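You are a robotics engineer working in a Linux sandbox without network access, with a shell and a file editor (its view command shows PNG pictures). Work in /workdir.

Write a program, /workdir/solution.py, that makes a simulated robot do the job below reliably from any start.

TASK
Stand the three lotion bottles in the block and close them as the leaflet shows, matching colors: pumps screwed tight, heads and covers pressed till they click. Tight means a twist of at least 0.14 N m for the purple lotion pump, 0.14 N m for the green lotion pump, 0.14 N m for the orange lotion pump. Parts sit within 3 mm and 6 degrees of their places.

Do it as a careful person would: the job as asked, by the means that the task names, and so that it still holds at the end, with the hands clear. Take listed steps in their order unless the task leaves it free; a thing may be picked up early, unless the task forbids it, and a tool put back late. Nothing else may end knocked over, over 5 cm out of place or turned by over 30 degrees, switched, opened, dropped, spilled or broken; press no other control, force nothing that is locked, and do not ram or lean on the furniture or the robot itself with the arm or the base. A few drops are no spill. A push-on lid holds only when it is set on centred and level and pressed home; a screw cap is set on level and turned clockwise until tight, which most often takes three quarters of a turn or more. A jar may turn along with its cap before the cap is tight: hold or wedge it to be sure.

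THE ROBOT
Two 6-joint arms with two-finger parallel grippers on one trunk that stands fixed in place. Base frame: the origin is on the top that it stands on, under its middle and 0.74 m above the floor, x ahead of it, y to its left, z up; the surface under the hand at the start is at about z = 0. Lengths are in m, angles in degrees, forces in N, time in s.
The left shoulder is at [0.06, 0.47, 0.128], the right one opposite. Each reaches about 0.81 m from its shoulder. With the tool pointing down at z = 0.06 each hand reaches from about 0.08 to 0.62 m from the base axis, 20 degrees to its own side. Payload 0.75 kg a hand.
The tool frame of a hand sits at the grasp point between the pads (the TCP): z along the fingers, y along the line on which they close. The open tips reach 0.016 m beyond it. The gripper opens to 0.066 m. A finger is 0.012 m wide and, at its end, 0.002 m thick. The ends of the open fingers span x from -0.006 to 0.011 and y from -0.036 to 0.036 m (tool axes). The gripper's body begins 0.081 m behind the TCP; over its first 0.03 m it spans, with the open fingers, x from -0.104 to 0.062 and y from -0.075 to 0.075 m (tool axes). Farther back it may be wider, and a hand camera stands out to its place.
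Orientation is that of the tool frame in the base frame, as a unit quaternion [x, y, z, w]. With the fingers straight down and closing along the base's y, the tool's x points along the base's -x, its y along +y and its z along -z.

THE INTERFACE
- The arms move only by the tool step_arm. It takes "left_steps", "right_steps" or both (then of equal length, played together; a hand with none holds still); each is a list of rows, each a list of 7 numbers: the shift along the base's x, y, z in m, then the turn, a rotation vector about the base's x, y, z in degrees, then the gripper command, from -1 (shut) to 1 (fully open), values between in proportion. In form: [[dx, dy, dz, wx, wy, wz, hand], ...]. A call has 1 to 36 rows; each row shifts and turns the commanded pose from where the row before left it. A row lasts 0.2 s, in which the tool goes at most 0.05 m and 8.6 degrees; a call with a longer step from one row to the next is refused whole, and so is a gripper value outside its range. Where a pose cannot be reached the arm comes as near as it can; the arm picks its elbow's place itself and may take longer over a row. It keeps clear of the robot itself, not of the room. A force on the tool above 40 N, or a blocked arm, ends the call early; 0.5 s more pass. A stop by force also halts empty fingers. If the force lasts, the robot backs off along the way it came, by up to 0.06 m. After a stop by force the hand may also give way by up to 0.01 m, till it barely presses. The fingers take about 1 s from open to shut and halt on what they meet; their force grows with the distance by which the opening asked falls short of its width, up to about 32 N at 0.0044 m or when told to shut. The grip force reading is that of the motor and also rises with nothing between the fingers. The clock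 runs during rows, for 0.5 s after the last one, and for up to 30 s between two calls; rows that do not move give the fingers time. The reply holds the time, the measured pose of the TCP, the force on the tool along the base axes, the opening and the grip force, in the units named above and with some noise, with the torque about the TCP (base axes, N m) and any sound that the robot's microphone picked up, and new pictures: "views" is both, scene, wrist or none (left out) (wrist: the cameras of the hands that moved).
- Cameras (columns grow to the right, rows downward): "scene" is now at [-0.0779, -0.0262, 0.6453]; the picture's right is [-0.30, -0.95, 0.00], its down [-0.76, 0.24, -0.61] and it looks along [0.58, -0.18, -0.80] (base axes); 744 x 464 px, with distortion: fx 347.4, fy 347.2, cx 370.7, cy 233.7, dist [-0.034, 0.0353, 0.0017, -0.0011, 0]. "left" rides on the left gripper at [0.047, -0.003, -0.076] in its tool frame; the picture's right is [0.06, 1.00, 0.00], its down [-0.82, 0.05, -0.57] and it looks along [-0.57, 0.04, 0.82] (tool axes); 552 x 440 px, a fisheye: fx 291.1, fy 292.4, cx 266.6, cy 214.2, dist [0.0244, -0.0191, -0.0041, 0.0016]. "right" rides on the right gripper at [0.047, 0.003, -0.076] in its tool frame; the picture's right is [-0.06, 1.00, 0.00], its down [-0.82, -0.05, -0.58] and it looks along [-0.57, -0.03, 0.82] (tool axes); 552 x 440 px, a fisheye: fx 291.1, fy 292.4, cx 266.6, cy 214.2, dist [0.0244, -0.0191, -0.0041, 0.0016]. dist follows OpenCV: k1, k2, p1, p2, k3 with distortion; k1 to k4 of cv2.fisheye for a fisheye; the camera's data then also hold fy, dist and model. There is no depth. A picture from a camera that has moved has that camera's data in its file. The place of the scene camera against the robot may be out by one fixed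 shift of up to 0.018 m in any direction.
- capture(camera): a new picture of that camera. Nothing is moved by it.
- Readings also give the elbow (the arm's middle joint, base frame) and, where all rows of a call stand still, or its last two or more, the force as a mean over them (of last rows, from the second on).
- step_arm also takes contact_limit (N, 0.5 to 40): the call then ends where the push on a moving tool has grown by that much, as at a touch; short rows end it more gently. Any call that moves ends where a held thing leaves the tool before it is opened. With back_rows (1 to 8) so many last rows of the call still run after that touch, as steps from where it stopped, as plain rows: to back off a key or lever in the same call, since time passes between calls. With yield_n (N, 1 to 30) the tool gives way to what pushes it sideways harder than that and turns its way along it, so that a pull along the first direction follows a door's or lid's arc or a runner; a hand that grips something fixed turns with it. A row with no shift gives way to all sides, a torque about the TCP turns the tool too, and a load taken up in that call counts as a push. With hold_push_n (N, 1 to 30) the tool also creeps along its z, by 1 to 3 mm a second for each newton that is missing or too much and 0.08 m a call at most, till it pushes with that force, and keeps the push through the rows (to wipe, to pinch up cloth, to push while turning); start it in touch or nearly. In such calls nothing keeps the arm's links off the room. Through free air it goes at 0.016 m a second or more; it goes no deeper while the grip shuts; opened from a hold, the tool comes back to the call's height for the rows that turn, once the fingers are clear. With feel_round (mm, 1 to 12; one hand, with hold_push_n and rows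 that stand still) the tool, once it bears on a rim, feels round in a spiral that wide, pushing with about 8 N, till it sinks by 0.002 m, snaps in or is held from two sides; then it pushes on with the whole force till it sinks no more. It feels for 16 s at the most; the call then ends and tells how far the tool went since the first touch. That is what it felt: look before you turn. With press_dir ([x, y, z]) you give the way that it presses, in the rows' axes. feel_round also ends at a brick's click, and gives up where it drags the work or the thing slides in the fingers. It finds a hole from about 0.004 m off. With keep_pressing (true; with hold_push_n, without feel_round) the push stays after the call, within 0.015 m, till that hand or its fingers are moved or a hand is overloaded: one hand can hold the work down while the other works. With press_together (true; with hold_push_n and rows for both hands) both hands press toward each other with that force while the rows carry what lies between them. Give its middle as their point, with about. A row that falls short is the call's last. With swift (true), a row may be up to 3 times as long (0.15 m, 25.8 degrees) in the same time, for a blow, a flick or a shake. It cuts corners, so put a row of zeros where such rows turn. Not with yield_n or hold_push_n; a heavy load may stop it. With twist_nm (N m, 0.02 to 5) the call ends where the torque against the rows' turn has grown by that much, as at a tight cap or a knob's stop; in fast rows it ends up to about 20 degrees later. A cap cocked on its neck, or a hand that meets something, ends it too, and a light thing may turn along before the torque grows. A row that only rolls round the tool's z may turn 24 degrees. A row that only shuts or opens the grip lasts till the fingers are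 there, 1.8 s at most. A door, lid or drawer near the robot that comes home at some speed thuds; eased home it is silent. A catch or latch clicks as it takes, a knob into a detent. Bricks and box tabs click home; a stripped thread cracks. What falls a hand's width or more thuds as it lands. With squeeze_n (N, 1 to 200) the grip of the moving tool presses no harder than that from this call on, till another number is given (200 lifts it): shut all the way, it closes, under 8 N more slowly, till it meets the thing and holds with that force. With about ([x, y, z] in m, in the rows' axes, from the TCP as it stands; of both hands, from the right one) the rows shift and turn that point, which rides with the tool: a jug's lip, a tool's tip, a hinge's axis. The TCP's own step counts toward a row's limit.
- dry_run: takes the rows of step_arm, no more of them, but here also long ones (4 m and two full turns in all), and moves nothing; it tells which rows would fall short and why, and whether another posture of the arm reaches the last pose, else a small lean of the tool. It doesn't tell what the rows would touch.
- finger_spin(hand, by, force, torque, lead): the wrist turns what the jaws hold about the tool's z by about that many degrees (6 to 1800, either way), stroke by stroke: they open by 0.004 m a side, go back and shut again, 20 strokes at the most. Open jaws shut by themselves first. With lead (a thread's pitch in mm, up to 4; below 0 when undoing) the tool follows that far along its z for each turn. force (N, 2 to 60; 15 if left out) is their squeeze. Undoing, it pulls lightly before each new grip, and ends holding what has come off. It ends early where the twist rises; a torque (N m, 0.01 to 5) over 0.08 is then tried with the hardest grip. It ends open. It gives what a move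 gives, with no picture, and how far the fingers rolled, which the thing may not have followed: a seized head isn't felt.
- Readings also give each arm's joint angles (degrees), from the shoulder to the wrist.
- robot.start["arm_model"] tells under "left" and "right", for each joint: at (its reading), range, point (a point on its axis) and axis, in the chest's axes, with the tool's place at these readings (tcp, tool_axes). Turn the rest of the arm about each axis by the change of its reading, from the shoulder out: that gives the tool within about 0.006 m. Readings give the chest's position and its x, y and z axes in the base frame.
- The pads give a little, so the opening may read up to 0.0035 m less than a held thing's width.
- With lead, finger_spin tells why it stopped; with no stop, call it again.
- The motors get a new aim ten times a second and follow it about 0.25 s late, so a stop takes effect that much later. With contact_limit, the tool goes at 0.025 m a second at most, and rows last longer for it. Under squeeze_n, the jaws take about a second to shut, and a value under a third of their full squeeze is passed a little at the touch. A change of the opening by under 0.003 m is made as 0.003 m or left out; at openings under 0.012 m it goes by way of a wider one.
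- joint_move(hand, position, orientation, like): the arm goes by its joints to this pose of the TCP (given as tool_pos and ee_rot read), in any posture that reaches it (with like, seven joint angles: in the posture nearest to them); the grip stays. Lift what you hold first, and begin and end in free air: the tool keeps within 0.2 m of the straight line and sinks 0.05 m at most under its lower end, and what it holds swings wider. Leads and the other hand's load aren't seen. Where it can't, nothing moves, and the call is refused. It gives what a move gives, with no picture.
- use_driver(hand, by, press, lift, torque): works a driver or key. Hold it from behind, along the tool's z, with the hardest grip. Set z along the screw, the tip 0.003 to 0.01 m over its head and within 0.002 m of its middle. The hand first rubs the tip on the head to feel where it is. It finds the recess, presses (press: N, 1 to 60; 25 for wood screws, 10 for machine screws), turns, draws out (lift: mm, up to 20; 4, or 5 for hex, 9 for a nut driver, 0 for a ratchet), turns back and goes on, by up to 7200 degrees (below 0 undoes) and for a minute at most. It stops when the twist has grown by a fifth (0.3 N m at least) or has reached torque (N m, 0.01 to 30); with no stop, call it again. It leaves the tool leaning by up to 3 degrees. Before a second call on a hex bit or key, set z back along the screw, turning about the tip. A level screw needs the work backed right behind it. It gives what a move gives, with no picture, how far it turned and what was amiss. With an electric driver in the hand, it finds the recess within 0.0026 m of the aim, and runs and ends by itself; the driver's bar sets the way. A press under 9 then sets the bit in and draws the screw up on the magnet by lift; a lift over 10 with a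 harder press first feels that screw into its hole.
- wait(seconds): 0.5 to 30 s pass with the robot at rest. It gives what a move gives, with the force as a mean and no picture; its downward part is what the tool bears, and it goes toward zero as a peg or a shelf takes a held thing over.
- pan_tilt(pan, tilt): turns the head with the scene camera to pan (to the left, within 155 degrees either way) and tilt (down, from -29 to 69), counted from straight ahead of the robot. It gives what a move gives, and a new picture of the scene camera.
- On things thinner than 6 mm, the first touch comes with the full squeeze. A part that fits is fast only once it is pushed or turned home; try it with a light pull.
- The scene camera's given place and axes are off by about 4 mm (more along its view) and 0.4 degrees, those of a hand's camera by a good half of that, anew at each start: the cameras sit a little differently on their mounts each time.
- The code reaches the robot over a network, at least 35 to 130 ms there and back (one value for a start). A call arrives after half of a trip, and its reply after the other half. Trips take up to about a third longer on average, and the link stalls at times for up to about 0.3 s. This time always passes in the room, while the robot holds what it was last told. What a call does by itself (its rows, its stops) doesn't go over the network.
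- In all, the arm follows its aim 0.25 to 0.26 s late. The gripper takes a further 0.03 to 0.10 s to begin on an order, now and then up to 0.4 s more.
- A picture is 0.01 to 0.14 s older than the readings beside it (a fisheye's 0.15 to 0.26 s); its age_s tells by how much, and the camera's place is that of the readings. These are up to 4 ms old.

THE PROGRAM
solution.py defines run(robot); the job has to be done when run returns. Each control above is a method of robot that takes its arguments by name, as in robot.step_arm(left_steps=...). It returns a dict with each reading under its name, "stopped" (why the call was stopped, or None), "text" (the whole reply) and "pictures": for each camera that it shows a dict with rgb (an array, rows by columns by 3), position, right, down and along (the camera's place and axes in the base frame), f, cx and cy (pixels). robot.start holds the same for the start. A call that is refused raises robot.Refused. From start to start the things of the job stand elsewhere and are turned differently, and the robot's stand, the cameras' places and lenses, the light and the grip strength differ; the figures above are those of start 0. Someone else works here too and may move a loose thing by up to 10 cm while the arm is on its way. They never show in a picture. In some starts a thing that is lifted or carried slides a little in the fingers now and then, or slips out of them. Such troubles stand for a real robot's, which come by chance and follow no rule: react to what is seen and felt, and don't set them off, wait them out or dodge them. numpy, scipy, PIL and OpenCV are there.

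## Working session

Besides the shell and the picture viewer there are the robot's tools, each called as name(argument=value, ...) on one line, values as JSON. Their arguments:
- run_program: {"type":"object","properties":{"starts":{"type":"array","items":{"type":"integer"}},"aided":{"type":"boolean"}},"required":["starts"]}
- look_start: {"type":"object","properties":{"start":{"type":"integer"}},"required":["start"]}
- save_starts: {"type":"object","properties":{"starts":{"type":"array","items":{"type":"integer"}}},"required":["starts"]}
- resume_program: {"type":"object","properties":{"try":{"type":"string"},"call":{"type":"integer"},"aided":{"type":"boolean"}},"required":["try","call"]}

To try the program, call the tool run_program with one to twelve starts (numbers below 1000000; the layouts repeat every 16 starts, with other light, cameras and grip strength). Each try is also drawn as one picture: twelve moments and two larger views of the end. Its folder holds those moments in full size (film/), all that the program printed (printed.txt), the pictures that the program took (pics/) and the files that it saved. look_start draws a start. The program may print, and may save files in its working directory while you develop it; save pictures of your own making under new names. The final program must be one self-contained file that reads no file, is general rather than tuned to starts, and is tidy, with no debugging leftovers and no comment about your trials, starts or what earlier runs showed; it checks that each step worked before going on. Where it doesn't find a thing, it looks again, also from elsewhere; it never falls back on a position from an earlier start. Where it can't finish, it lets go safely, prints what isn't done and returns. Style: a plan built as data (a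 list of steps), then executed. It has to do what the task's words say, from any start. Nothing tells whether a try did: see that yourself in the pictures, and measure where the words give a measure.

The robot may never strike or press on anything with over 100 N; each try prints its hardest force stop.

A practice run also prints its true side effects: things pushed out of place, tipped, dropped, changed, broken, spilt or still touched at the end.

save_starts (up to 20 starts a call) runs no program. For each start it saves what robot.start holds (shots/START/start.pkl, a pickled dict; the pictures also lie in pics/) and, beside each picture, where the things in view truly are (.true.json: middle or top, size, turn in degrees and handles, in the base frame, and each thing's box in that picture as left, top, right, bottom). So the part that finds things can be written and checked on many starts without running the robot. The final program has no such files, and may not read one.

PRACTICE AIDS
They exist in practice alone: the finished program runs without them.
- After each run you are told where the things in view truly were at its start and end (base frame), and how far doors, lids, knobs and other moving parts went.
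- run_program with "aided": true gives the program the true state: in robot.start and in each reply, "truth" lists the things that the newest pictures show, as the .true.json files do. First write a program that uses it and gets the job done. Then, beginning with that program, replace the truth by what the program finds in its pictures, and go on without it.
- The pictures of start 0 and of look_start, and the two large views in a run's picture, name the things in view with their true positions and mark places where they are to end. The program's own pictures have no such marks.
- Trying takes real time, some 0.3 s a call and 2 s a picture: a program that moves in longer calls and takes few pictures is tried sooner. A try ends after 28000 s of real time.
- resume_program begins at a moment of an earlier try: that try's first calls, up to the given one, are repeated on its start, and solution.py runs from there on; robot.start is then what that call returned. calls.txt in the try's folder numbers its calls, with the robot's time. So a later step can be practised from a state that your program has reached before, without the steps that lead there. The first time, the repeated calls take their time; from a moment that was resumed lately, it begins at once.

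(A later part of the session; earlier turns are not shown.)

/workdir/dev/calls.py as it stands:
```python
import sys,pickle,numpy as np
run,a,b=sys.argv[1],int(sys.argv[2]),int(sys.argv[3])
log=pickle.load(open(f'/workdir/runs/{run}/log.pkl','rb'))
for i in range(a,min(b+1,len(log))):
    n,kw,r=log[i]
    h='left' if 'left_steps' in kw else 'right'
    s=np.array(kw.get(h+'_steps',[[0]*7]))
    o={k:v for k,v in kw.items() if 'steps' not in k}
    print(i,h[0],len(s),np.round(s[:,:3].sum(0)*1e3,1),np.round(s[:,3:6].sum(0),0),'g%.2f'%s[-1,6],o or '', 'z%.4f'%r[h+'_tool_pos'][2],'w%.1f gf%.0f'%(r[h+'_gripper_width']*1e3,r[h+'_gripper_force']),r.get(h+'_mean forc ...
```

```bash
cd /workdir && cat src/f_plan.py
```

```text
# ---------------------------------------------------------------- clearance and paths

JOINT_LOW = np.array([-170, -25, 26, -165, 15, -168]) * DEG
JOINT_HIGH = np.array([170, 67, 160, 165, 120, 168]) * DEG
STAND = [cylinder(0.06, 0, 0.7)] + [cylinder(radius, 0, top).placed(pose(SHOULDER[hand] * [1, 1, 0]))
                                    for hand in HANDS for radius, top in ((0.125, 0.025), (0.08, 0.17))]
GUARD = 0.022  # how far the robot itself keeps a hand from mast and shoulders
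WALLS = [box((0.3, side * 0.7, 0.5), (1, 0.1, 0.5)) for side in (-1, 1)] + [box((0.82, 0, 0.5), (0.1, 1, 0.5))]
BODY_BALLS = np.array([[x, y, -0.085, 0.018] for x in (-0.01, 0.01) for y in np.linspace(-0.064, 0.064, 6)]
                      + [[0.051, 0, -0.080, 0.017], [0.035, 0, -0.092, 0.016], [-0.055, 0, -0.115, 0.028]]
                      + [[x, y, z, 0.016] for x, z in ((-0.075, -0.103), (-0.098, -0.098), (-0.105, -0.120),
                                                       (-0.08, -0.128)) for y in (-0.013, 0.013)]
                      + [[0, 0, z, 0.042] for z in (-0.125, -0.16, -0.2)])


@functools.cache
def hand_balls(opening):
    """Balls (x, y, z, radius) in tool axes that outline the hand, with some room to spare."""
    sections, balls = np.array(FINGER_SECTIONS)[::-1], []
    for side, z in itertools.product((-1, 1), np.r_[0.016, 0.012, 0.007, np.arange(0, -0.07, -0.008)]):
        x0, x1, y0, y1 = (np.interp(z, sections[:, 0], column) for column in sections[:, 1:].T)
        spare = np.interp(z, [-0.04, 0.012], [0.002, 0.0003])
        balls += [[x, side * (opening / 2 + y), z, spare] for x in np.linspace(x0, x1, 3) for y in (y0, y1)]
    return np.vstack([balls, BODY_BALLS])


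def ball_gaps(T, balls, solids, enough=0.03):
    """For each pose in the stack T: the least gap between the balls, carried by it, and the solids."""
    gaps = np.full(len(T), enough)
    if len(T) == 0:
        return gaps
    groups = np.pad(balls, ((0, -len(balls) % 12), (0, 0)), "edge").reshape(-1, 12, 4)
    middles, turns = groups[..., :3].mean(1), T[:, :3, :3].transpose(0, 2, 1)
    radii = (norm(groups[..., :3] - middles[:, None]) + groups[..., 3]).max(1) + enough
    middles = middles @ turns + T[:, None, :3, 3]
    low, high = middles.min(0) - radii[:, None], middles.max(0) + radii[:, None]
    for solid in solids:
        extent = np.abs(solid.T[:3, :3]) @ solid.half
        near = np.nonzero(((low < solid.T[:3, 3] + extent) & (high > solid.T[:3, 3] - extent)).all(1))[0]
        if len(near):
            i, k = np.nonzero(solid.distance(middles[:, near]) < radii[near])
            points = groups[near[k], :, :3] @ turns[i] + T[i, None, :3, 3]
            np.minimum.at(gaps, i, (solid.distance(points) - groups[near[k], :, 3]).min(1))
    return gaps


def elbow_of(hand, q):
    heading, slope = SIDE[hand] * q[..., 0], q[..., 1] + CRANK
    way = np.stack([np.cos(heading) * np.sin(slope), np.sin(heading) * np.sin(slope), np.cos(slope)], -1)
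    return SHOULDER[hand] + UPPER_ARM * way


def posture_ok(hand, T, q, solids):
    """Which postures keep within the joints' range, with the forearm clear of hand and solids."""
    ok = ((q > JOINT_LOW) & (q < JOINT_HIGH)).all(1)
    elbow, wrist = elbow_of(hand, q[ok]), carry_each(T[ok], -HAND_LENGTH * Z)
    forearm = elbow[:, None] + np.linspace(0, 0.9, 8)[:, None] * (wrist - elbow)[:, None]
    clear = norm(forearm - carry_each(T[ok], np.array([-0.09, 0, -0.117]))[:, None]).min(1) > 0.07
    for solid in solids:
        if solid.T[2, 3] + solid.half.max() > 0.16 and solid is not TABLE:
            clear &= solid.distance(forearm).min(1) > 0.04
    ok[ok] = clear
    return ok


def arm_solids(hand, T):
    """Solids that hold an arm whose tool is at T."""
    joints = [SHOULDER[hand], np.nan_to_num(elbow_of(hand, inverse(hand, T))), carry(T, -HAND_LENGTH * Z)]
    limbs = [cylinder(0.05, -0.03, norm(b - a) + 0.03).placed(pose(a, turn_onto(Z, unit(b - a))))
             for a, b in zip(joints, joints[1:])]
    body, fingers = box((-0.025, 0, -0.11), (0.095, 0.08, 0.045)), box((0, 0, -0.025), (0.03, 0.065, 0.042))
    return [*limbs, body.placed(T), fingers.placed(T)]


def glide(hand, a, b):
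    """Joint angles from a to b, spaced to be played as rows, slower near both ends."""
    sweep = max(np.abs(b - a).max(), np.abs(b - a)[[1, 2, 4]].sum() / 2)
    step = twist_between(forward(hand, a), forward(hand, b))
    n = int(max(norm(step[3:]) / 0.03, norm(step[:3]) / (7 * DEG), sweep / (7 * DEG))) + 2
    share = np.arange(1, n + 1) / n
    return a + (share - 0.08 * np.sin(2 * np.pi * share))[:, None] * (b - a)


def waypoints(hand, q, chance):
    """Postures by which the hand may get away from q: higher, drawn back, aside, or nearer to a raised rest."""
    T, rest = forward(hand, q), np.r_[np.clip(q[0], 20 * DEG, 75 * DEG), 0, 75 * DEG, 0, 75 * DEG, q[5]]
    lifted = [shifted(T, up * Z) @ pose(-back * Z) for up in (0, 0.025, 0.05, 0.09, 0.15) for back in (0, 0.03, 0.07)]
    lifted += [shifted(T, rot(Z * way) @ shift) for way in ANGLES[::6] for shift in ([0.03, 0, 0.01], [0.06, 0, 0.06])]
    share = chance.uniform(0, 1, (60, 1))
    blends = q + share * (rest - q + chance.normal(0, DEG, (60, 6)) * [20, 10, 15, 15, 15, 25])
    found = np.vstack([q, inverse(hand, np.array(lifted[1:])), blends])
    return found[np.isfinite(found).all(1)]


def free_path(arm, goal, balls, solids, chance, margin):
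    """A short joint path to the goal, over two waypoints, that keeps the balls clear of the solids."""
    tools = np.array([arm.calibration.tool(arm.hand, q) for q in (arm.q, goal)])
    end_gaps = ball_gaps(tools, balls, solids)
    first, last = waypoints(arm.hand, arm.q, chance), waypoints(arm.hand, goal, chance)
    nodes = np.vstack([first, last])

    @functools.cache
    def leg(i, j):
        """The path between two nodes, or None if it is not clear."""
        if i == j:
            return nodes[:0]
        path = glide(arm.hand, nodes[i], nodes[j])
        postures = np.vstack([path, (path + np.vstack([nodes[i], path[:-1]])) / 2])
        T = np.array([arm.calibration.tool(arm.hand, q) for q in postures])
        away = norm(T[:, None, :3, 3] - tools[:, :3, 3])
        needed = np.minimum((end_gaps - 0.003 + 8 * margin * away).min(1), margin)
        ok = (posture_ok(arm.hand, T, postures, solids) | (away[:, 0] < 0.03)).all()
        return path if ok and (ball_gaps(T, balls, solids) >= needed).all() else None

    n = len(first)
    lengths = norm((nodes[:, None] - nodes) * [1, 1, 0.8, 0.4, 0.4, 0.2]) + 0.05 * (1 - np.eye(len(nodes)))
    totals = lengths[0, :n, None] + lengths[:n, n:] + lengths[n:, n]
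    for _ in range(300):
        i, j = np.unravel_index(totals.argmin(), totals.shape)
        if leg(0, i) is None:
            totals[i] = np.inf
        elif leg(n + j, n) is None:
            totals[:, j] = np.inf
        elif leg(i, n + j) is None:
            totals[i] += 0.06
            totals[:, j] += 0.06
            totals[i, j] = np.inf
        else:
            return np.vstack([leg(0, i), leg(i, n + j), leg(n + j, n)])
    return None


# ---------------------------------------------------------------- grasps, and routes by way of regrasps

PAD, TIP_REACH = np.array([0.0027, 0, 0.01]), 0.016  # in tool axes: the middle between the pads, the tips' end
ANGLES = np.arange(-180, 180, 7.5) * DEG
STATIONS = ((0.22, 0.0), (0.24, 0.09), (0.24, -0.09), (0.24, 0.2), (0.18, -0.2))


@dataclass
class Site:
    """A pose in which a part rests, and the shifts, each from there, by which it is lifted out."""
    T: np.ndarray
    way_out: np.ndarray
    lean: float = 61 * DEG
    seat: bool = False


@dataclass
class Grasp:
    hand: str
    tool: np.ndarray
    width: float
    opening: float
    cost: float


def grasp_pose(grip, turn, lean, middle=PAD[0]):
    """The tool in a part's axes."""
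    return pose(grip[0] * Z, downward(turn, lean)) @ pose((-middle, 0, grip[1] - TIP_REACH))


@functools.cache
def holds_of(kind):
    """The ways in which a part can sit in the fingers: the tool in the part's axes, and the width."""
    shape, tools, widths = SHAPES[kind], [], []
    for grip in shape.grips:
        turns = ANGLES[::48 if shape.round else 12]
        poses = np.array([grasp_pose(grip, turn, lean) for turn in turns for lean in ANGLES])
        tools += list(poses[ball_gaps(poses, hand_balls(grip[2] + 0.002), shape.solids) > 0])
        widths += [grip[2]] * (len(tools) - len(widths))
    return np.array(tools), np.array(widths)


def withdrawn(shape, tool, share=1.0):
    """The tool drawn back along its fingers until it is clear of the part."""
    height, depth, _ = shape.grips[0]
    return tool @ pose(-share * max(shape.top - height + depth + 0.006, 0.038) * Z)


def about_axis(shape):
    """The turns about its axis that leave a part as it is."""
    return np.array([pose(turn=rot(Z * turn)) for turn in (ANGLES if shape.round else [0])])


def discomfort(q):
    """A cost for postures near the joints' limits or the end of the arm's reach."""
    limits = ramp(np.minimum(q - JOINT_LOW, JOINT_HIGH - q), 14 * DEG, 0)
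    stretch = ramp(q[:, 2], 62 * DEG, 30 * DEG)
    return 0.3 * (limits ** 2).sum(1) + 0.25 * stretch ** 2 + 0.04 * q[:, 3] ** 2 + 0.01 * q[:, 5] ** 2


class Planner:
    """Plans the hands' poses for one part among the other solids; `chance` varies its choices."""

    def __init__(self, calibration, part, obstacles, parked, chance=None):
        self.calibration, self.part, self.shape = calibration, part, part.shape
        self.obstacles, self.parked, self.chance = obstacles, parked, chance
        self.board = calibration.solids(["board"])[0]
        self.solids = [TABLE, self.board, *obstacles]
        self.holds, self.widths = holds_of(part.kind)
        self.main = self.widths == self.widths[0]

    def gaps(self, stages, opening):
        """The hand's clearance along each column of poses; that of its tips counts threefold."""
        balls, tools = hand_balls(round(opening, 4)), stages.reshape(-1, 4, 4)
        tips, rest = balls[balls[:, 2] >= 0], balls[balls[:, 2] < 0]
        gaps = np.minimum(3 * ball_gaps(tools, tips, self.solids, 0.003), ball_gaps(tools, rest, self.solids, 0.009))
        return gaps.reshape(stages.shape[:2]).min(0)

    def reach(self, hand, stages):
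        """The discomfort of running through each column of tool poses; infinite where the arm cannot."""
        ok, cost, last = np.ones(stages.shape[1], bool), np.zeros(stages.shape[1]), None
        for tools in stages:
            q = self.calibration.joints(hand, tools)
            ok[ok] = posture_ok(hand, tools[ok], q[ok], self.obstacles + self.parked[hand])
            ok &= last is None or np.abs(q - last).max(1) < 50 * DEG
            cost, last = np.fmax(cost, discomfort(q)), q
        return np.where(ok, cost, np.inf)

    def rate(self, site, tools, width):
        """Per hand and tool pose: the cost of taking or leaving the part at a site, and the opening to use."""
        lean, roll = np.arccos(np.clip(-tools[:, 2, 2], -1, 1)), np.abs(tools[:, 2, 1])
        index = np.nonzero((lean < site.lean) & (roll < (0.51 if site.seat else 0.73)))[0]
        stages = np.array([withdrawn(self.shape, tools), tools, *(tools + pose(s) - np.eye(4) for s in site.way_out)])
        costs = np.full((2, len(tools)), np.inf)
        costs[:, index] = [(3 if site.seat else 1) * self.reach(hand, stages[:, index]) for hand in HANDS]
        index = index[np.isfinite(costs[:, index]).any(0)]
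        carried = self.gaps(stages[1:, index], width)
        crowding, openings = np.full(len(tools), np.inf), np.zeros(len(tools))
        for play, extra in ((0.018, 0), (0.012, 0.05), (0.007, 0.3)):
            undecided = (crowding[index] > extra + 0.05) & (carried > -0.002)
            index, carried = index[undecided], carried[undecided]
            back, at = stages[:2, index]
            gap = np.minimum(carried, self.gaps(np.array([at, 0.4 * back + 0.6 * at, back]), width + play))
            cost = np.where(gap > -0.002, extra + 1.2 * (1 - gap / 0.009) ** 2, np.inf)
            openings[index[cost < crowding[index]]] = width + play
            crowding[index] = np.minimum(crowding[index], cost)
        costs += crowding + 2 * roll ** 2 + (0.6 if site.seat else 0.25) * (lean / site.lean) ** 2
        for hand, T in self.part.blocked:
            alike = ramp(tools[:, :3, 2] @ T[:3, 2], np.cos(35 * DEG), 1) * (norm(tools[:, :3, 3] - T[:3, 3]) < 0.1)
            costs[HANDS.index(hand)] += 1.2 * alike
        return costs + (0 if self.chance is None else self.chance.uniform(0, 0.8, costs.shape)), openings

    def choose(self, site, tools, width, hands=HANDS):
        """The best of the tool poses at a site."""
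        costs, openings = self.rate(site, tools, width)
        costs[[hand not in hands for hand in HANDS]] = np.inf
        h, i = np.unravel_index(costs.argmin(), costs.shape)
        return Grasp(HANDS[h], tools[i], width, openings[i], costs[h, i])

    def release(self, hold, site):
        """The best way to leave the held part at a site."""
        return self.choose(site, site.T @ about_axis(self.shape) @ inv(hold.grip), hold.width, [hold.arm.hand])

    def starts(self):
        """The part's present pose, with each way out that is free."""
        T = self.part.T
        if self.shape.round and abs(T[2, 2]) < 0.95:
            T = T @ pose(turn=rot(Z * np.arctan2(T[2, 1], T[2, 0])))
        allowed = min(ball_gaps(T[None], self.shape.balls, self.obstacles)[0], 0.001) - 0.0015

        def free(*corners):
            poses = [shifted(T, s) for a, b in zip((0 * Z, *corners), corners) for s in np.linspace(a, b, 12)]
            return ball_gaps(np.array(poses), self.shape.balls, self.obstacles).min() > allowed

        if self.part.upright or free(0.09 * Z):
            return [Site(T, np.array([max(0.035, self.part.upright * (0.003 - self.shape.bottom)) * Z]))]
        sites = []
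        for turn, lift in itertools.product(ANGLES[::6], (0.008, 0.022, 0.036)):
            slides = [rot(Z * turn) @ [slide, 0, lift] for slide in (0.012, 0.024, 0.036, 0.05, 0.07, 0.09, 0.11)]
            slides = [s for s in slides if free(lift * Z, s, s + (0.088 - lift) * Z)][:2 if lift < 0.01 else 1]
            sites += [Site(T, np.array([lift * Z, s, s + (0.078 - lift) * Z])) for s in slides]
        return sites

    def stations(self):
        """Free, level spots where the part may be set down, in each useful posture."""
        grid = np.array(list(itertools.product(np.arange(0.1, 0.3, 0.01), np.arange(-0.28, 0.281, 0.01), [0])))
        room = np.min([solid.distance(grid + 0.026 * Z) for solid in self.obstacles], 0)
        on_board = np.all([self.board.distance(grid + 0.03 * way) < 0 for way in (X, -X, Y, -Y)], 0)
        level = on_board | (self.board.distance(grid) > 0.04)
        R = self.part.T[:3, :3]
        side = np.abs(R[2, :2]).argmax()
        lying = rot(Y * np.pi / 2) if self.shape.round else turn_onto(R[:, side] * np.sign(R[2, side]), Z) @ R
        postures = [] if self.part.kind == "pump" else [(np.eye(3), self.shape.half[2])]
        if self.part.kind == "pump" or not self.part.upright:
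            postures.append((lying, self.shape.half[0]))
        sites = []
        for anchor, (R, height) in itertools.product(STATIONS, postures):
            i = np.where(level, np.minimum(room, 0.07) - 0.25 * norm(grid[:, :2] - anchor), -1).argmax()
            place = grid[i] + (height + BOARD_TOP * on_board[i] + 0.0004) * Z
            turns = ANGLES[::48 if self.shape.round and R[2, 2] > 0.5 else 4]
            poses = np.array([pose(place, rot(Z * turn) @ R) for turn in turns])
            roomy = ball_gaps(poses, self.shape.balls, self.obstacles) > 0.012
            sites += [Site(T, np.array([0.035 * Z])) for T in poses[roomy]]
        return sites

    def options(self, site, wanted):
        """Per hand and wanted hold: the cost of the best grasp at a site, and that grasp."""
        costs, grasps = np.full((2, len(self.holds)), np.inf), {}
        for width in set(self.widths[wanted]):
            index = np.nonzero(wanted & (self.widths == width))[0]
            tools = site.T @ about_axis(self.shape)[::2 if abs(site.T[2, 2]) > 0.95 else 1] @ self.holds[index, None]
            rated, openings = self.rate(site, tools.reshape(-1, 4, 4), width)
            rated, openings = rated.reshape(2, *tools.shape[:2]), openings.reshape(tools.shape[:2])
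            costs[:, index] = rated.min(2) + 0.3 * ~self.main[index]
            for h, i in np.argwhere(np.isfinite(costs[:, index])):
                j = rated[h, i].argmin()
                grasp = Grasp(HANDS[h], tools[i, j], width, openings[i, j], rated[h, i, j])
                grasps[h * len(self.holds) + index[i]] = grasp
        return costs.ravel(), grasps

    def pickups(self):
        return [(site, self.options(site, self.main | (site.T[2, 2] < 0.7))) for site in self.starts()]

    @property
    def difficulty(self):
        """The cost of the easiest grasp of the part where it is."""
        return min([costs.min() for _, (costs, _) in self.pickups] + [9])

    def route(self, seat, direct):
        """The first leg of the cheapest route to the seat: the site to leave, the grasp, the site to go to."""
        if self.difficulty >= 9:
            raise Trouble(f"no hand can take the {self.part}")
        sites, options = map(list, zip((seat, self.options(seat, self.main)), *self.pickups))
        starts = slice(1, len(sites))
        usable = np.isfinite([costs for costs, _ in options[starts]]).reshape(-1, len(self.holds)).any(0)
        if not direct or min((costs + options[0][0]).min() for costs, _ in options[starts]) > 1.1:
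            sites += self.stations()
            options += [self.options(site, self.main | usable) for site in sites[starts.stop:]]
        costs = np.array([costs for costs, _ in options])
        legs = np.array([1 + (row + costs).min(1) for row in costs])
        legs[:, starts] = np.inf
        legs[starts, 0] += 0 if direct else np.inf
        remaining = np.r_[0, np.full(len(sites) - 1, np.inf)]
        for _ in range(3):
            remaining = np.minimum(remaining, (legs + remaining).min(1))
        totals = legs[starts] + remaining
        if not np.isfinite(totals).any():
            raise Trouble(f"there is no way to bring the {self.part} to its place")
        a, b = np.unravel_index(totals.argmin(), totals.shape)
        return sites[1 + a], options[1 + a][1][(costs[1 + a] + costs[b]).argmin()], sites[b]

    def stroke(self, middle):
        """The hand, and the longest run of tool poses, for turning the part clockwise about this middle."""
        site, best = Site(pose(middle), np.array([0 * Z])), (-np.inf, None, None)
        for lean in np.array([0, 5, -5, 10, -10, 18]) * DEG:
            tools = site.T @ about_axis(self.shape)[::-1] @ grasp_pose((0, 0.0025), 0, lean, 0)
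            clear = self.gaps(tools[None], self.widths[0] + 0.016) > 0.006
            for hand, cost in zip(HANDS, np.where(clear, self.rate(site, tools, self.widths[0])[0], np.inf)):
                q = self.calibration.joints(hand, tools)
                for first, count in itertools.product(np.nonzero(np.isfinite(cost))[0], (9, 13, 19, 25, 33)):
                    run = (first + np.arange(count)) % len(tools)
                    worth = count / 33 - cost[run].max() - 3 * abs(lean) - 0.7 * (lean != 0)
                    if worth > best[0] and np.abs(np.diff(q[run], axis=0)).max() < 20 * DEG:
                        best = worth, hand, tools[run]
        if best[1] is None:
            raise Trouble(f"no hand can turn the {self.part}")
        return best[1:]

    def viewpoint(self, side):
        """The hand and tool pose whose camera shows the part best from the given direction."""
        turns = [downward(yaw, lean * DEG) for yaw in ANGLES[::2] for lean in (-15, 0, 15, 30, 42)]
        tools = np.array([pose(self.part.middle - R @ (distance * SIGHT + CAMERA), R)
                          for R in turns for distance in (0.16, 0.2, 0.25)])
        eyes = carry_each(tools, CAMERA)
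        clear = ball_gaps(tools, hand_balls(FULL_OPENING), self.solids + self.part.solids) > 0.02
        for solid in self.obstacles:
            clear &= ~solid.hides(self.part.middle, eyes)
        worth = unit(eyes - self.part.middle) @ side - 2 * norm(eyes - self.part.middle)
        worth = np.where(clear, worth - 0.3 * np.array([self.reach(hand, tools[None]) for hand in HANDS]), -np.inf)
        if not np.isfinite(worth).any():
            raise Trouble(f"no camera can look at the {self.part}")
        h, i = np.unravel_index(worth.argmax(), worth.shape)
        return HANDS[h], tools[i]
```

```bash
cd /workdir && cat src/d_parts.py
```

```text
# ---------------------------------------------------------------- the parts

@dataclass
class Shape:
    """A kind of part. Its z points up when it is assembled; a bottle's label looks along -x."""
    coloured: list
    pale: list
    grips: list  # height on the axis, reach of the finger tips beyond it, width; the first serves to assemble
    squeeze: float = 200
    weight: float = 0.0

    def __post_init__(self):
        self.solids = self.coloured + self.pale
        self.half, self.round = self.coloured[0].half, self.coloured[0].round
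        self.edges = np.vstack([np.insert(solid_edges(s), 13, i, 1) for i, s in enumerate(self.solids)])
        self.balls = self.edges[::3, [0, 1, 2, 12]]
        self.radius = norm(self.balls).max()
        self.bottom = (self.edges[:, 2] - self.edges[:, 12]).min()
        self.top = (self.edges[:, 2] + self.edges[:, 12]).max()


def solid_edges(solid):
    """Samples of the lines that can outline a solid: point, tangent, both faces' normals, rounding."""
    r, _, h = solid.half
    sides, low, high = (24, 0.0005, min(0.001, r / 4)) if solid.round else (4, 0.004, 0.004)
    rows, count = [], max(2, round(h / 0.002))
    heights = (h - high) * ((2 * np.arange(count) + 1) / count - 1)
    for k in range(sides):
        out, along = rot(Z * 2 * np.pi * k / sides).T[:2]
        beside = rot(Z * 2 * np.pi / sides) @ out
        corner = (r - low) * (unit(out + beside) if solid.round else out + beside)
        rows += [[*corner + z * Z, *Z, *out, *beside, low] for z in heights]
        for end, bevel in ((-1, low), (1, high)) if r > 0.005 or k % 2 == 0 else ():
            rows += [[*(r - bevel) * (out + s * along) + end * (h - bevel) * Z, *along, *out, *end * Z, bevel]
                     for s in ([0] if solid.round else np.linspace(-0.9, 0.9, 9))]
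    rows = np.array(rows)
    return np.c_[carry(solid.T, rows[:, :3]), rows[:, 3:]]


SHAPES = {
    "bottle": Shape([box((0, 0, 0), (0.021, 0.021, 0.035)), cylinder(0.0113, 0.035, 0.0502)], [],
                    [(0.011, 0.010, 0.042)], squeeze=22, weight=1.25),
    "pump": Shape([cylinder(0.015, -0.00925, 0.0096), cylinder(0.0118, 0.0096, 0.01525)],
                  [cylinder(0.0034, 0.01525, 0.02775), cylinder(0.0048, -0.0255, -0.00925),
                   cylinder(0.0018, -0.06725, -0.0255)],
                  [(0.0, 0.006, 0.030), (0.0245, 0.006, 0.007), (-0.021, 0.007, 0.010), (-0.04, 0.007, 0.004),
                   (-0.058, 0.007, 0.004)]),
    "head": Shape([cylinder(0.0085, -0.0085, 0.0085)], [], [(0.0005, 0.0043, 0.017)]),
    "cover": Shape([cylinder(0.015, -0.017, 0.017)], [], [(0.002, 0.008, 0.030)]),
}
FLIP = pose(turn=rot(X * np.pi))


@dataclass(eq=False)
class Part:
    colour: str
    kind: str
    T: np.ndarray = None
    quality: float = 0.0
    gap: float = np.inf  # how far it has yet to go down on its seat
    failures: int = 0
    blocked: tuple = ()  # hands and poses that have failed with it
    done: bool = False

    def __str__(self):
        return f"{self.colour} {self.kind}"

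    @property
    def shape(self):
        return SHAPES[self.kind]

    @property
    def middle(self):
        return self.T[:3, 3]

    @property
    def upright(self):
        return self.T[2, 2] > np.cos(15 * DEG)

    @property
    def solids(self):
        if self.T is None:
            return []
        coloured = [s.placed(self.T, self.colour) for s in self.shape.coloured]
        return coloured + [s.placed(self.T) for s in self.shape.pale]


def outline(part, T, view, solids):
    """The part's visible edge samples: point, tangent, outward, paleness, whether its colour is on both sides."""
    shape, eye, edges = part.shape, carry(inv(T), view.eye), part.shape.edges
    sight = unit(eye - edges[:, :3])
    first, second = (sight * edges[:, 6:9]).sum(1), (sight * edges[:, 9:12]).sum(1)
    pale, sharp = edges[:, 13] >= len(shape.coloured), (edges[:, 6:9] * edges[:, 9:12]).sum(1) < 0.5
    within = sharp & (np.minimum(first, second) > 0.2) & ~pale
    chosen = within | ((first > 0) != (second > 0))
    edges, within, pale, sight = edges[chosen], within[chosen], pale[chosen], sight[chosen]
    between, across = unit(edges[:, 6:9] + edges[:, 9:12]), unit(np.cross(edges[:, 3:6], sight))
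    outward = np.where(within[:, None], between, across * np.sign((across * between).sum(1, keepdims=True)))
    points, seen = edges[:, :3] + edges[:, 12:13] * outward, np.ones(len(edges), bool)
    for i, solid in enumerate(shape.solids if len(shape.solids) > 1 else []):
        seen &= ~solid.hides(eye, points) | (edges[:, 13] == i)
        if i < len(shape.coloured):
            within |= solid.hides(eye, points + 0.001 * outward - 0.1 * sight) & (edges[:, 13] != i)
    rows = place_edges(np.c_[points, edges[:, 3:6], outward, pale, within, edges[:, 11:]][seen], T)
    rows = rows[view.sees(rows[:, :3] + 0.0015 * unit(view.eye - rows[:, :3]), solids)]
    beyond = rows[:, :3] + 0.001 * rows[:, 6:9]
    for solid in (s for s in solids if s.colour == part.colour):
        rows[solid.hides(view.eye, 2 * beyond - view.eye), 10] = 1
    return rows


def measure(part, T, view, solids, reach):
    """Searches for the part's edges: Jacobian by its twist, offsets (m), strength, resolution, edges."""
    edges = outline(part, T, view, solids)
    if len(edges) < 6:
        return None
    uv, normals = image_normals(view, edges)
    scale, pale, within = view.pixels_per_metre(T[:3, 3]), edges[:, 9:10] > 0, edges[:, 10:11] > 0

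    def weigh(line, change, size):
        inner, outer = (view.tint_at(part.colour, line + k * normals[:, None]) for k in (-1.7, 1.7))
        border = np.maximum(inner - outer, 0) + 0.5 * np.minimum(inner, 0.3) * (outer < 0.5)
        rim = np.maximum(np.where(change.sum(2) < 0, 0.5, 0.2), within * (outer - inner))
        trust = np.where(pale, rim, np.where(within, 0.4 * ramp(np.maximum(inner, outer), 0, 0.3), border))
        return trust * np.minimum(size / 12, 1) * (1 + size / 100) * view.at(view.usable, line)

    offsets, strength = edge_offsets(view, uv, normals, max(2, round(reach * scale)), weigh)
    g = view.gradient(edges[:, :3], normals)
    size = norm(g)
    g = g / size[:, None]
    return np.c_[np.cross(edges[:, :3] - T[:3, 3], g), g], offsets / size, np.minimum(strength, 1), size, edges


def spread(turn, shift, axes=np.eye(3)):
    """The information matrix of a twist with these deviations (degrees, m) along the given axes."""
    sigma = np.r_[np.broadcast_to(turn, 3) * DEG, np.broadcast_to(shift, 3)]
    both = np.kron(np.eye(2), axes)
    return both @ np.diag(sigma ** -2) @ both.T


def fit(part, T, views, solids, prior, reaches=(0.005, 0.004, 0.003, 0.002, 0.0015, 0.001)):
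    """Fits the part's outline to the views, from T. Returns the pose and how well it fits, 0 to 1."""
    start, quality = T, 0.0
    alike = [s for s in solids if s.colour == part.colour and s.distance(T[:3, 3]) < 0.12]
    others = [s for s in solids if s.colour != part.colour]
    hiding = [alike + in_the_way(others, view.eye, T[:3, 3], part.shape.radius + reaches[0]) for view in views]
    for reach in reaches:
        found = [m for view, screens in zip(views, hiding) if (m := measure(part, T, view, screens, reach))]
        if not found:
            return T, 0.0
        J, offsets, strength, scale, edges = (np.concatenate(column) for column in zip(*found))
        width, step, gone = 0.4 * reach + 0.5 / scale, np.zeros(6), twist_between(start, T)
        for _ in range(4):
            miss = offsets - J @ step
            w = strength / (1 + (miss / width) ** 2) ** 2 / (2 * width) ** 2
            step += np.linalg.solve(J.T @ (J * w[:, None]) + prior, J.T @ (w * miss) - prior @ (gone + step))
        T = nudged(T, step)
        met = np.exp(-0.5 * ((offsets - J @ step) / (0.0003 + 0.2 * reach + 0.4 / scale)) ** 2) * strength
        worth = np.array([1, 0.4, 0.8])[edges[:, 9:11].sum(1).astype(int)] * np.minimum(scale, 1500)
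        quality = float(met @ np.minimum(scale, 1500) / (worth.sum() + 4000))
    return T, quality


def best_views(point, views, solids, count):
    """The sharpest views that show the neighbourhood of a point."""
    cloud = point + 0.011 * np.vstack([np.eye(3), -np.eye(3)[:2]])
    worth = [v.sees(cloud, in_the_way(solids, v.eye, point, 0.011)).mean() * v.pixels_per_metre(point) for v in views]
    return [views[i] for i in np.argsort(worth)[::-1][:count] if worth[i] > 100]


def face_colours(T, points, normal, view, solids):
    """The colours at points on a face of a part and this view's worth, which is 0 if it sees them badly."""
    points = carry(T, points)
    facing = unit(view.eye - points.mean(0)) @ T[:3, :3] @ normal
    if facing < 0.25 or not view.sees(points, in_the_way(solids, view.eye, T[:3, 3], 0.04)).all():
        return None, 0.0
    return sample(view.image, view.project(points)), facing ** 2 * view.pixels_per_metre(T[:3, 3]) / 1000


def label_sign(part, T, view, solids):
    """Above 0 if the face along -x of T shows the white label over its coloured foot; and the view's worth."""
    points = [[-0.021, y, z] for z in (0.003, 0.009, 0.015, -0.014, -0.018, -0.022) for y in (-0.009, 0, 0.009)]
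    colours, worth = face_colours(T, points, -X, view, solids)
    if not worth:
        return 0.0, 0.0
    label, foot = (np.median(c / c.mean(1, keepdims=True), 0) / view.white - 1 for c in np.split(colours + 1, 2))
    return 4 * (0.55 - label @ foot / (foot @ foot + 1e-6)), worth


def bore_sign(part, T, view, solids):
    """Above 0 if the end along -z of T is a hollow, unevenly dark, and not a flat face; and the view's worth."""
    points = [rot(Z * k * np.pi / 6) @ [r, 0, -1] * part.shape.half for r in (0.2, 0.45, 0.7) for k in range(12)]
    colours, worth = face_colours(T, points, -Z, view, solids)
    if not worth:
        return 0.0, 0.0
    dark, bright = np.percentile(colours.max(1), [10, 85]) + 2
    body = np.percentile(sample(view.image, view.project(carry(T, 0.7 * part.shape.balls[:, :3]))).max(1), 70) + 2
    return 4 * np.log(bright / dark / 1.3) + 2 * np.log(0.35 * body / dark), worth


def neck_sign(part, T, view, solids):
    """Above 0 if the bottle's colour shows, clear of its body, where T has the neck; and the view's worth."""
    points = carry(T, [rot(Z * k * np.pi / 4) @ [0.007, 0, 0.045] for k in range(8)])
    clear = view.sees(points, solids) & ~part.shape.solids[0].placed(T).hides(view.eye, 2 * points - view.eye)
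    if not clear.any():
        return 0.0, 0.0
    tint = view.tint_at(part.colour, view.project(points[clear])).mean()
    return 4 * (tint - 0.25), clear.mean() * view.pixels_per_metre(T[:3, 3]) / 1000


def orient(part, views, solids):
    """Turns the part's frame to its neck and label, or to its open end. Returns how clear the last choice was."""
    ends, faces = [np.eye(4), FLIP], [pose(turn=rot(Z * k * np.pi / 2)) for k in range(4)]
    choices = {"bottle": [(ends, neck_sign), (faces, label_sign)], "pump": []}.get(part.kind, [(ends, bore_sign)])
    clarity = 1.0
    for turns, sign in choices:
        found = np.array([[sign(part, part.T @ turn, view, solids) for view in views] for turn in turns])
        signs, worths = found.transpose(2, 0, 1)
        scores = (np.clip(signs, -1, 1) * worths).sum(1) / (worths.sum(1) + 0.15)
        part.T, clarity = part.T @ turns[scores.argmax()], float(np.diff(np.sort(scores))[-1])
    return clarity


VOXEL = 0.005
VOXELS = np.stack(np.meshgrid(np.arange(-0.02, 0.64, VOXEL), np.arange(-0.5, 0.5, VOXEL),
                              np.arange(0.003, 0.15, VOXEL), indexing="ij"), -1).astype(np.float32)


def colour_votes(views, solids):
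    """Per colour and voxel: the share of the views that show that colour there."""
    points = VOXELS.reshape(-1, 3)
    hits = np.zeros(len(points), np.float32)
    for view in views:
        strong = (np.max(list(view.tint.values()), 0) > 100) & view.usable
        for i in range(0, len(points), 50000):
            hits[i:i + 50000] += view.at(strong, view.project(points[i:i + 50000]))
    index = np.nonzero(hits >= 2)[0]
    for solid in solids:
        index = index[solid.distance(points[index]) > 0.002]
    tints, weights = np.zeros((2, len(COLOURS), len(index)))
    for view in views:
        uv = view.project(points[index])
        weight = view.sees(points[index], solids) * np.minimum(view.pixels_per_metre(points[index]) / 1000, 1)
        tint = np.array([view.tint_at(colour, uv) for colour in COLOURS])
        tints += weight * tint
        weights += weight * (1 - 0.8 * (tint.max(0) - tint))
    votes = np.zeros((len(COLOURS), len(points)), np.float32)
    votes[:, index] = ramp(tints / (weights + 0.35), 0.35, 0.75)
    return dict(zip(COLOURS, votes.reshape(-1, *VOXELS.shape[:3])))


def blobs(votes, size, count):
    """The middles of the clearest lumps of about this size in the votes."""
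    inner, outer = (ndimage.gaussian_filter(votes, k * size / VOXEL, mode="constant") for k in (0.27, 0.6))
    score = inner - outer
    peaks = np.argwhere((score == ndimage.maximum_filter(score, 5)) & (score > 0.05))
    return [VOXELS[tuple(p)].astype(float) for p in sorted(peaks, key=lambda p: -score[tuple(p)])[:count]]


def support_height(point, solids):
    """The height of the first surface below a point."""
    line = np.linspace(point, point * [1, 1, 0], 200)
    inside = np.min([s.distance(line) for s in solids], 0) < 0
    return line[inside.argmax(), 2] if inside.any() else 0.0


def resting_poses(part, middle, floor):
    """The ways in which the part may stand or lie near a point, to start a fit from."""
    turns = {"bottle": 8, "pump": 16}.get(part.kind, 4)
    options = [rot(Z * yaw * DEG) for yaw in ((0, 30, 60) if part.kind == "bottle" else (0,))]
    options += [rot(Z * k * np.pi / max(turns / 2, 4)) @ rot(Y * np.pi / 2) for k in range(turns)]
    if part.kind == "pump":
        options += [rot(Z * k * np.pi / 4) @ rot(Y * slope * DEG) for k in range(8) for slope in (78, 123)]
    for R in options:
        height = np.abs(R[2]) @ part.shape.half if abs(R[2, 2]) > 0.9 else part.shape.half[0]
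        yield pose(np.r_[middle[:2] - 0.003 * R[:2, 2] * (len(part.shape.solids) > 1), floor + height], R)


def tumbled_poses(part, middle):
    """The part around a point, leaning every way."""
    for slope, count in ((22, 5), (45, 9), (68, 12), (112, 12), (135, 9), (158, 5), (180, 1)):
        for k, roll in itertools.product(range(count), (0,) if part.shape.round else (0, 30, 60)):
            yield pose(middle, rot(Z * 2 * np.pi * k / count) @ rot(Y * slope * DEG) @ rot(Z * roll * DEG))


def fit_near(part, middle, views, solids, tumbled=False):
    """The best pose of the part around a point, and its quality."""
    views = best_views(middle, views, solids, 6)
    if tumbled:
        starts, prior = tumbled_poses(part, middle), spread(8, 0.008)
    else:
        starts = resting_poses(part, middle, support_height(middle, solids))
        prior = spread((1, 1, 6), (0.01, 0.01, 0.0006))
    fits = [fit(part, T, views[:4], solids, prior, (0.007, 0.005, 0.003)) for T in starts]
    fits = [fit(part, T, views, solids, spread(10, 0.01), (0.003, 0.002, 0.0015, 0.001))
            for T, _ in sorted(fits, key=lambda f: -f[1])[:4]]
    T, quality = max(fits, key=lambda f: f[1])
    return T, quality * (1 if rests(part, T, solids) else 0.75) * (0.9 if tumbled else 1)


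def rests(part, T, solids):
    """Whether the part at T lies on something, neither floating nor sunk in."""
    balls = part.shape.balls
    points = carry(T, balls[:, :3])
    gaps = np.min([s.distance(points) for s in solids], 0) - balls[:, 3]
    lowered = np.min([s.distance(points - 0.003 * Z) for s in solids], 0) - balls[:, 3]
    return ((lowered < 0.001) & (lowered < gaps - 0.002)).any() and np.percentile(gaps, 3) > -0.003


def fit_again(part, T, views, solids):
    """Fits the part near a known pose. A bottle's neck is left out where a pump may be on it."""
    if part.kind == "bottle" and T[2, 2] > 0.9:
        solids = [*solids, cylinder(0.015, 0.0355, 0.06).placed(T, part.colour)]
    return fit(part, T, best_views(T[:3, 3], views, solids, 6), solids, spread(8, 0.005))


def candidates(part, seat, middles, views, solids):
    """Poses of the part with their qualities: on its seat, around the middles, askew on its seat, tumbled."""

    def from_seat(rise, turn):
        T, quality = fit_again(part, seat @ pose(rise * Z, rot(turn * 9 * DEG)), views, solids)
        return T, quality * (quality > 0.5)

    yield from_seat(0, 0 * Z)
    yield from (fit_near(part, middle, views, solids) for middle in middles[:6])
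    yield from itertools.starmap(from_seat, itertools.product((0.005, 0.014, 0.024), (0 * Z, X, -X, Y, -Y)))
    yield from (fit_near(part, middle, views, solids) for middle in middles[6:] if part.quality < 0.55)
    yield from (fit_near(part, middle, views, solids, True) for middle in middles[:3] if part.quality < 0.55)


def find_parts(seats, views, solids):
    """Finds each part on its seat or anywhere on the table; where one is not found, its pose is None."""
    votes, solids = colour_votes(views, solids), [TABLE, *solids]
    sizes = {"bottle": 0.05, "cover": 0.03, "pump": 0.026, "head": 0.017}
    for kind, size in sizes.items():
        for part in (p for p in seats if p.kind == kind):
            part.T, part.quality = None, 0.0
            for T, quality in candidates(part, seats[part], blobs(votes[part.colour], size, 16), views, solids):
                if quality > max(part.quality, 0.3):
                    part.T, part.quality = T, quality
                if part.quality > 0.65:
                    break
            for solid in part.solids:
                votes[part.colour][solid.distance(VOXELS) < 0.005] = 0
            solids += part.solids
```

```bash
cd /workdir && sh dev/dbg.sh 031_start114 660 700; python3 dev/calls.py 031_start114 676 694; cat dev/misaim.py; cat dev/dbg.sh
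```

```text
660    move [-3.6 0.6 -3.8][0.6 0.3 -0.4] [0.0, -0.3, -3.4]
661    travel left [354.7 99.3 165.2] [0.9 0.9 -1.9][0.3 0.2 0.3]
662    look 1 bl 54/58 bo 42/42 ra 54/64 stray [0.1 -0.1 -0.1][0.0 -0.0 0.0]
662 hold green head q0.60 tool axes [0.3 -0.0 0.0][0.0 0.0 -0.0] w16.0
662 release lean 45 c0.68 q [45.3 2.3 111.1 33.1 30.4 -45.8]
662 refit green pump q0.69 [0.1 -0.2 0.1][0.0 -0.0 -0.0]
663    move [-1.3 -0.6 0.3][0.1 0.3 -0.3] [-0.1, -0.1, 2.3]
664    move [0.3 0.2 0.8][-0.1 -0.1 0.3] [1.5, -1.0, 1.5]
665    settle 1 [-0.1 0.0 0.2][-0.2 -0.3 0.3]
666    move [-0.4 0.2 0.7][0.0 -0.1 0.2] [0.6, -0.2, 1.2]
668 t1882 felt green head 0 [-3.1 0.2 -0.6][-0.6 -0.8 0.9] F [-0.1, -0.4, -0.1] T [-0.02, -0.11, 0.01] heard snap | stopped in row 10 (left hand): it sank and bears again, or is held from tw
670    move [0.2 -0.3 -0.7][0.2 0.0 0.2] [4.2, -3.2, -1.4]
671    look 1 bl 58/68 bo 40/42 ra 65/74 stray [0.1 0.0 -0.1][0.0 -0.0 0.0]
671 refit green head q0.81 [0.4 0.1 0.9][-0.5 -0.1 0.0]
671 t1887 ===== press green head
671 t1887 ===== place green cover
671 route green cover right lean 29 w30 o48 c0.11  -> seat
672    travel left [300.0 420.0 250.0] [1.3 -1.2 0.1][-0.0 0.5 -0.4]
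673    travel right [302.8 -250.1 71.3] [-0.8 -0.1 0.9][0.2 0.0 -0.3]
674    look 1 bl 77/87 bo 56/62 ra 41/56 stray [0.1 -0.2 0.1][0.0 -0.0 -0.0]
674 refit green cover q0.56 [0.1 0.0 0.1][0.1 0.0 0.0]
675    move [0.1 -0.2 0.6][0.1 -0.1 -0.1] [0.9, 0.1, 4.3]
675    settle 0 [0.1 -0.2 0.6][0.1 -0.1 -0.1]
676    move [0.6 -0.0 0.6][0.2 -0.5 0.5] [0.5, -0.2, 2.3]
681    settle 5 [0.6 -0.7 0.6][-0.3 -0.4 -0.5]
683    move [1.5 -0.2 1.7][0.0 -0.6 -0.3] [0.6, -1.2, -3.6]
684    look 1 bl 56/76 bo 60/62 ra 18/21 stray [0.1 -0.3 0.1][0.0 -0.0 -0.0]
684 hold green cover q0.51 tool axes [0.1 0.3 -0.2][-0.1 -0.1 0.0] w28.9
685    travel right [356.6 90.9 178.9] [0.8 1.9 2.1][0.7 -0.3 0.1]
686    look 1 bl 51/61 bo 44/44 stray [-0.1 0.0 -0.1][-0.0 0.0 0.0]
686 hold green cover q0.55 tool axes [0.2 -0.1 -0.0][0.1 -0.1 -0.0] w28.9
686 release lean 30 c0.37 q [61.8 36.8 49.1 3.0 61.8 -10.2]
686 refit green head q0.44 [0.3 0.2 0.1][0.0 0.0 -0.0]
687    move [-0.9 -1.5 4.0][0.4 -0.2 0.3] [-4.1, -7.9, -2.6]
688    move [1.5 2.9 10.5][1.4 -0.5 -0.2] [1.6, 2.3, 14.6]
689    trouble in settle : the right hand could not be brought into place
689    trouble in execute : the right hand could not be brought into place
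690    look 1 bl 48/61 bo 40/40 stray [-0.1 0.1 0.0][0.0 0.0 0.0]
690 hold green cover q0.25 tool axes [0.2 -0.0 -0.0][0.0 0.1 -0.0] w28.5
691    travel right [230.8 88.1 73.0] [-37.0 11.3 29.1][2.3 1.1 2.6]
692    move [0.2 3.2 12.2][0.2 -0.1 -0.2] [-1.2, -0.7, 2.7]
694    move [11.0 2.1 10.7][1.5 -1.4 -0.6] [2.4, 6.0, -0.2]
695    look 0 bl 3/88 bo 40/40 stray [0.0 0.0 -0.0][0.0 0.0 -0.0]
696    move [-1.3 -1.8 -2.7][-0.4 0.2 0.1] [3.0, 6.4, -0.5]
697    travel right [300.0 -420.0 250.0] [2.3 0.5 -3.7][-0.0 0.9 0.3]
700    travel left [415.4 123.7 190.0] [-1.6 -0.3 1.3][-0.4 -0.5 -0.2]
676 r 8 [  0.6  10.5 -18.3] [-0. -0.  0.] g0.45  z0.0409 w46.0 gf0 [1.16, -0.18, 2.53] [-0.03, 0.12, 0.08]   
677 r 4 [-0.   0.7  0.3] [-0. -0. -1.] g0.45  z0.0404 w46.0 gf0 [0.96, -0.22, 1.72] [0.04, 0.12, 0.05]   
678 r 4 [ 0.  -0.5  0.1] [-0. -0. -0.] g0.45  z0.0386 w46.0 gf0 [1.62, -0.08, 0.8] [0.01, 0.13, 0.03]   
679 r 4 [3.5 1.9 4.1] [ 0. -0.  0.] g0.45  z0.0386 w46.0 gf0 [-2.16, -0.78, -0.35] [-0.02, -0.01, 0.01]   
680 r 4 [1.4 0.1 1.3] [ 0. -0. -0.] g0.45  z0.0406 w46.0 gf0 [-1.96, -0.34, -0.59] [-0.03, -0.11, 0.0]   
681 r 4 [-3.7 -2.3 -3.4] [-0.  0. -0.] g0.45  z0.0397 w46.0 gf0 [1.96, 0.85, 0.4] [0.03, 0.09, 0.05]   
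682 r 3 [0. 0. 0.] [0. 0. 0.] g-1.00 {'squeeze_n': 200} z0.0393 w28.9 gf32 [1.39, 0.79, 0.75] [-0.02, -0.11, 0.03]   
683 r 9 [ 4.6  3.7 46.1] [ 1. -2.  0.] g-1.00  z0.0767 w28.9 gf33 [0.34, -0.14, -3.74] [0.01, -0.07, -0.07]   
684 r 2 [0. 0. 0.] [0. 0. 0.] g-1.00 {'views': 'wrist'} z0.0771 w28.9 gf34 [0.34, -0.12, -3.35] [0.05, -0.08, -0.07]   pic
685 r 23 [ 40.8 326.3 104. ] [  3.   3. -19.] g-1.00  z0.1848 w28.9 gf34 [-4.46, -7.64, -2.4] [0.05, -0.05, 0.0]   
686 r 2 [0. 0. 0.] [0. 0. 0.] g-1.00 {'views': 'wrist'} z0.1850 w28.9 gf33 [-4.1, -7.59, -2.42] [0.13, -0.08, -0.01]   pic
687 r 6 [1.7 5.6 0.9] [-0.  0.  0.] g-1.00  z0.1860 w28.9 gf33 [-3.73, -7.95, -2.75] [0.05, -0.06, -0.02]   
688 r 9 [  0.9   1.3 -35.6] [-1.  0. -0.] g-1.00  z0.1652 w28.5 gf33 [1.78, 3.05, 13.96] [-0.36, 0.18, 0.01]   
689 r 4 [-0.9 -1.7  3.4] [0. 0. 0.] g-1.00  z0.1646 w28.5 gf33 [3.01, 4.7, 13.29] [-0.2, 0.08, 0.0]   
690 r 2 [0. 0. 0.] [0. 0. 0.] g-1.00 {'views': 'wrist'} z0.1645 w28.5 gf33 [3.13, 4.9, 12.6] [-0.15, 0.13, 0.01]   pic
691 r 16 [-127.7  -11.9  -86.6] [-3. -3. 44.] g-1.00  z0.1055 w28.5 gf33 [-18.02, -5.07, 21.02] [-0.11, -0.21, 0.06]   
692 r 28 [ 38.5 -10.3 -61.4] [-2. -1. -3.] g-1.00  z0.0532 w28.5 gf33 [-1.2, -0.7, 2.7] [0.08, -0.17, -0.12]  stopped in row 25 (right hand): the force on the tool passed its limit at 43 N (the readin 
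693 r 3 [0. 0. 0.] [0. 0. 0.] g0.45  z0.0538 w46.4 gf0 [-5.28, -2.47, 3.24] [0.0, -0.11, -0.15]   
694 r 9 [ 16.2 -19.   56.3] [ 2. -2. -1.] g0.45  z0.0971 w47.6 gf0 [2.58, 6.43, -0.9] [0.12, -0.02, -0.05]   


# ---- dev only: the first insertion of each part is mis-aimed
_lower, _missed = Job.lower, set()
def _bad_lower(self, arm, tool, above):
    if self.hold and _sys._getframe(1).f_code.co_name == "set_on" and self.hold.part not in _missed:
        _missed.add(self.hold.part)
        way = unit(tool[:3, 0] * [1, 1, 0]) * (1 if len(_missed) % 2 else -1)
        far = {"bottle": 0.007, "pump": 0.005, "head": 0.006, "cover": 0.007}[self.hold.part.kind]
        tool = shifted(tool, way * far)
    _lower(self, arm, tool, above)
Job.lower = _bad_lower
#!/bin/bash
# dbg.sh RUN FROM TO : log lines between two calls, without survey noise
awk -v a=$2 -v b=$3 '$1>=a && $1<=b' /workdir/runs/$1*/dbg.txt | cut -c1-${4:-190}
```

```bash
cd /workdir && ls runs | tail -20; cat runs/031_start125*/printed.txt | cut -c1-200 | head -60; grep -n "trouble in\|=====" runs/031_start125*/dbg.txt | cut -c1-140 | head -120
```

```text
028_start101
028_start102
028_start103
028_start104
028_start106
028_start110
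028_start111
028_start96
028_start97
028_start98
028_start99
029_start101
029_start102
029_start111
029_start98
030_start101
031_start112
031_start114
031_start117
031_start125
Looking again: the right hand could not be brought into place.
Looking again: the purple head is not where it should be.
Looking again: the orange head is not where it should be.
Looking again: step_arm was refused: 32 is not a number from 1 to 30.
Looking again: the purple head is not where it should be.
Looking again: the right hand could not be brought into place.
Looking again: the orange bottle was not found.
Looking again: the orange pump was not found.
Looking again: the left hand could not be brought into place.
Looking again: the green pump was not found.
Looking again: the green pump was not found.
Looking again: step_arm was refused: 32 is not a number from 1 to 30.
Looking again: the left hand could not be brought into place.
Looking again: the green pump was not found.
Looking again: the green pump was not found.
Looking again: the green pump does not sit right.
Looking again: the green pump was not found.
Looking again: the right hand could not be brought into place.
Not done: green pump, green head, green cover.
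cpu 786 calls 1843
73:65 t243 ===== place purple bottle
112:98 t374 ===== place orange bottle
146:138 t480 ===== place green bottle
184:172 t583 ===== place orange pump
204:186    trouble in settle : the right hand could not be brought into place
205:186    trouble in execute : the right hand could not be brought into place
272:242 t800 ===== place purple pump
298:269 t874 ===== screw purple pump
344:308 t980 ===== place green pump
369:329 t1035 ===== screw green pump
414:370 t1143 ===== place orange pump
440:397 t1221 ===== screw orange pump
486:446 t1343 ===== place purple head
491:449    trouble in execute : the purple head is not where it should be
500:459    trouble in travel : the left arm has no free way
546:495 t1489 ===== place orange head
571:520    trouble in execute : the orange head is not where it should be
633:573 t1715 ===== place green head
658:590 t1764 ===== press green head
666:603    trouble in execute : step_arm was refused: 32 is not a number from 1 to 30
720:651 t1923 ===== place purple head
745:672    trouble in execute : the purple head is not where it should be
759:687    trouble in travel : the left arm has no free way
805:725 t2146 ===== place orange head
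825:744    trouble in settle : the right hand could not be brought into place
826:744    trouble in execute : the right hand could not be brought into place
888:798    trouble in execute : the orange bottle was not found
948:851 t2566 ===== place orange bottle
973:873    trouble in execute : the orange pump was not found
988:889    trouble in travel : the left arm has no free way
1008:908    trouble in travel : the right arm has no free way
1027:916 t2779 ===== place orange pump
1028:916 t2779 ===== screw orange pump
1051:939 t2826 ===== place green head
1070:954    trouble in settle : the left hand could not be brought into place
1071:954    trouble in execute : the left hand could not be brought into place
1135:1008 t3007 ===== place green bottle
1181:1053    trouble in execute : the green pump was not found
1237:1101    trouble in execute : the green pump was not found
1290:1149 t3434 ===== place green pump
1291:1149 t3434 ===== screw green pump
1314:1168 t3483 ===== place purple head
1339:1194 t3550 ===== press purple head
1347:1202 t3570 ===== place orange head
1372:1225 t3628 ===== press orange head
1373:1225 t3628 ===== place green head
1374:1225 t3628 ===== press green head
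1382:1236    trouble in execute : step_arm was refused: 32 is not a number from 1 to 30
1418:1275    trouble in travel : the right arm has no free way
1434:1282 t3783 ===== place green head
1453:1297    trouble in settle : the left hand could not be brought into place
1454:1297    trouble in execute : the left hand could not be brought into place
1526:1365 t4091 ===== place green bottle
1595:1437    trouble in execute : the green pump was not found
1625:1469    trouble in travel : the right arm has no free way
1654:1491    trouble in execute : the green pump was not found
1689:1529    trouble in travel : the right arm has no free way
1706:1537 t4608 ===== place green pump
1707:1537 t4608 ===== screw green pump
1712:1539    trouble in execute : the green pump does not sit right
1715:1542    trouble in travel : the left arm has no free way
1765:1586    trouble in execute : the green pump was not found
1816:1632 t4933 ===== place purple cover
1836:1648    trouble in settle : the right hand could not be brought into place
1837:1648    trouble in execute : the right hand could not be brought into place
1896:1703 t5144 ===== place orange cover
1936:1735 t5255 ===== press orange cover
1945:1750 t5285 ===== place purple cover
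1993:1788 t5368 ===== press purple cover
2035:1834    trouble in travel : the right arm has no free way
```

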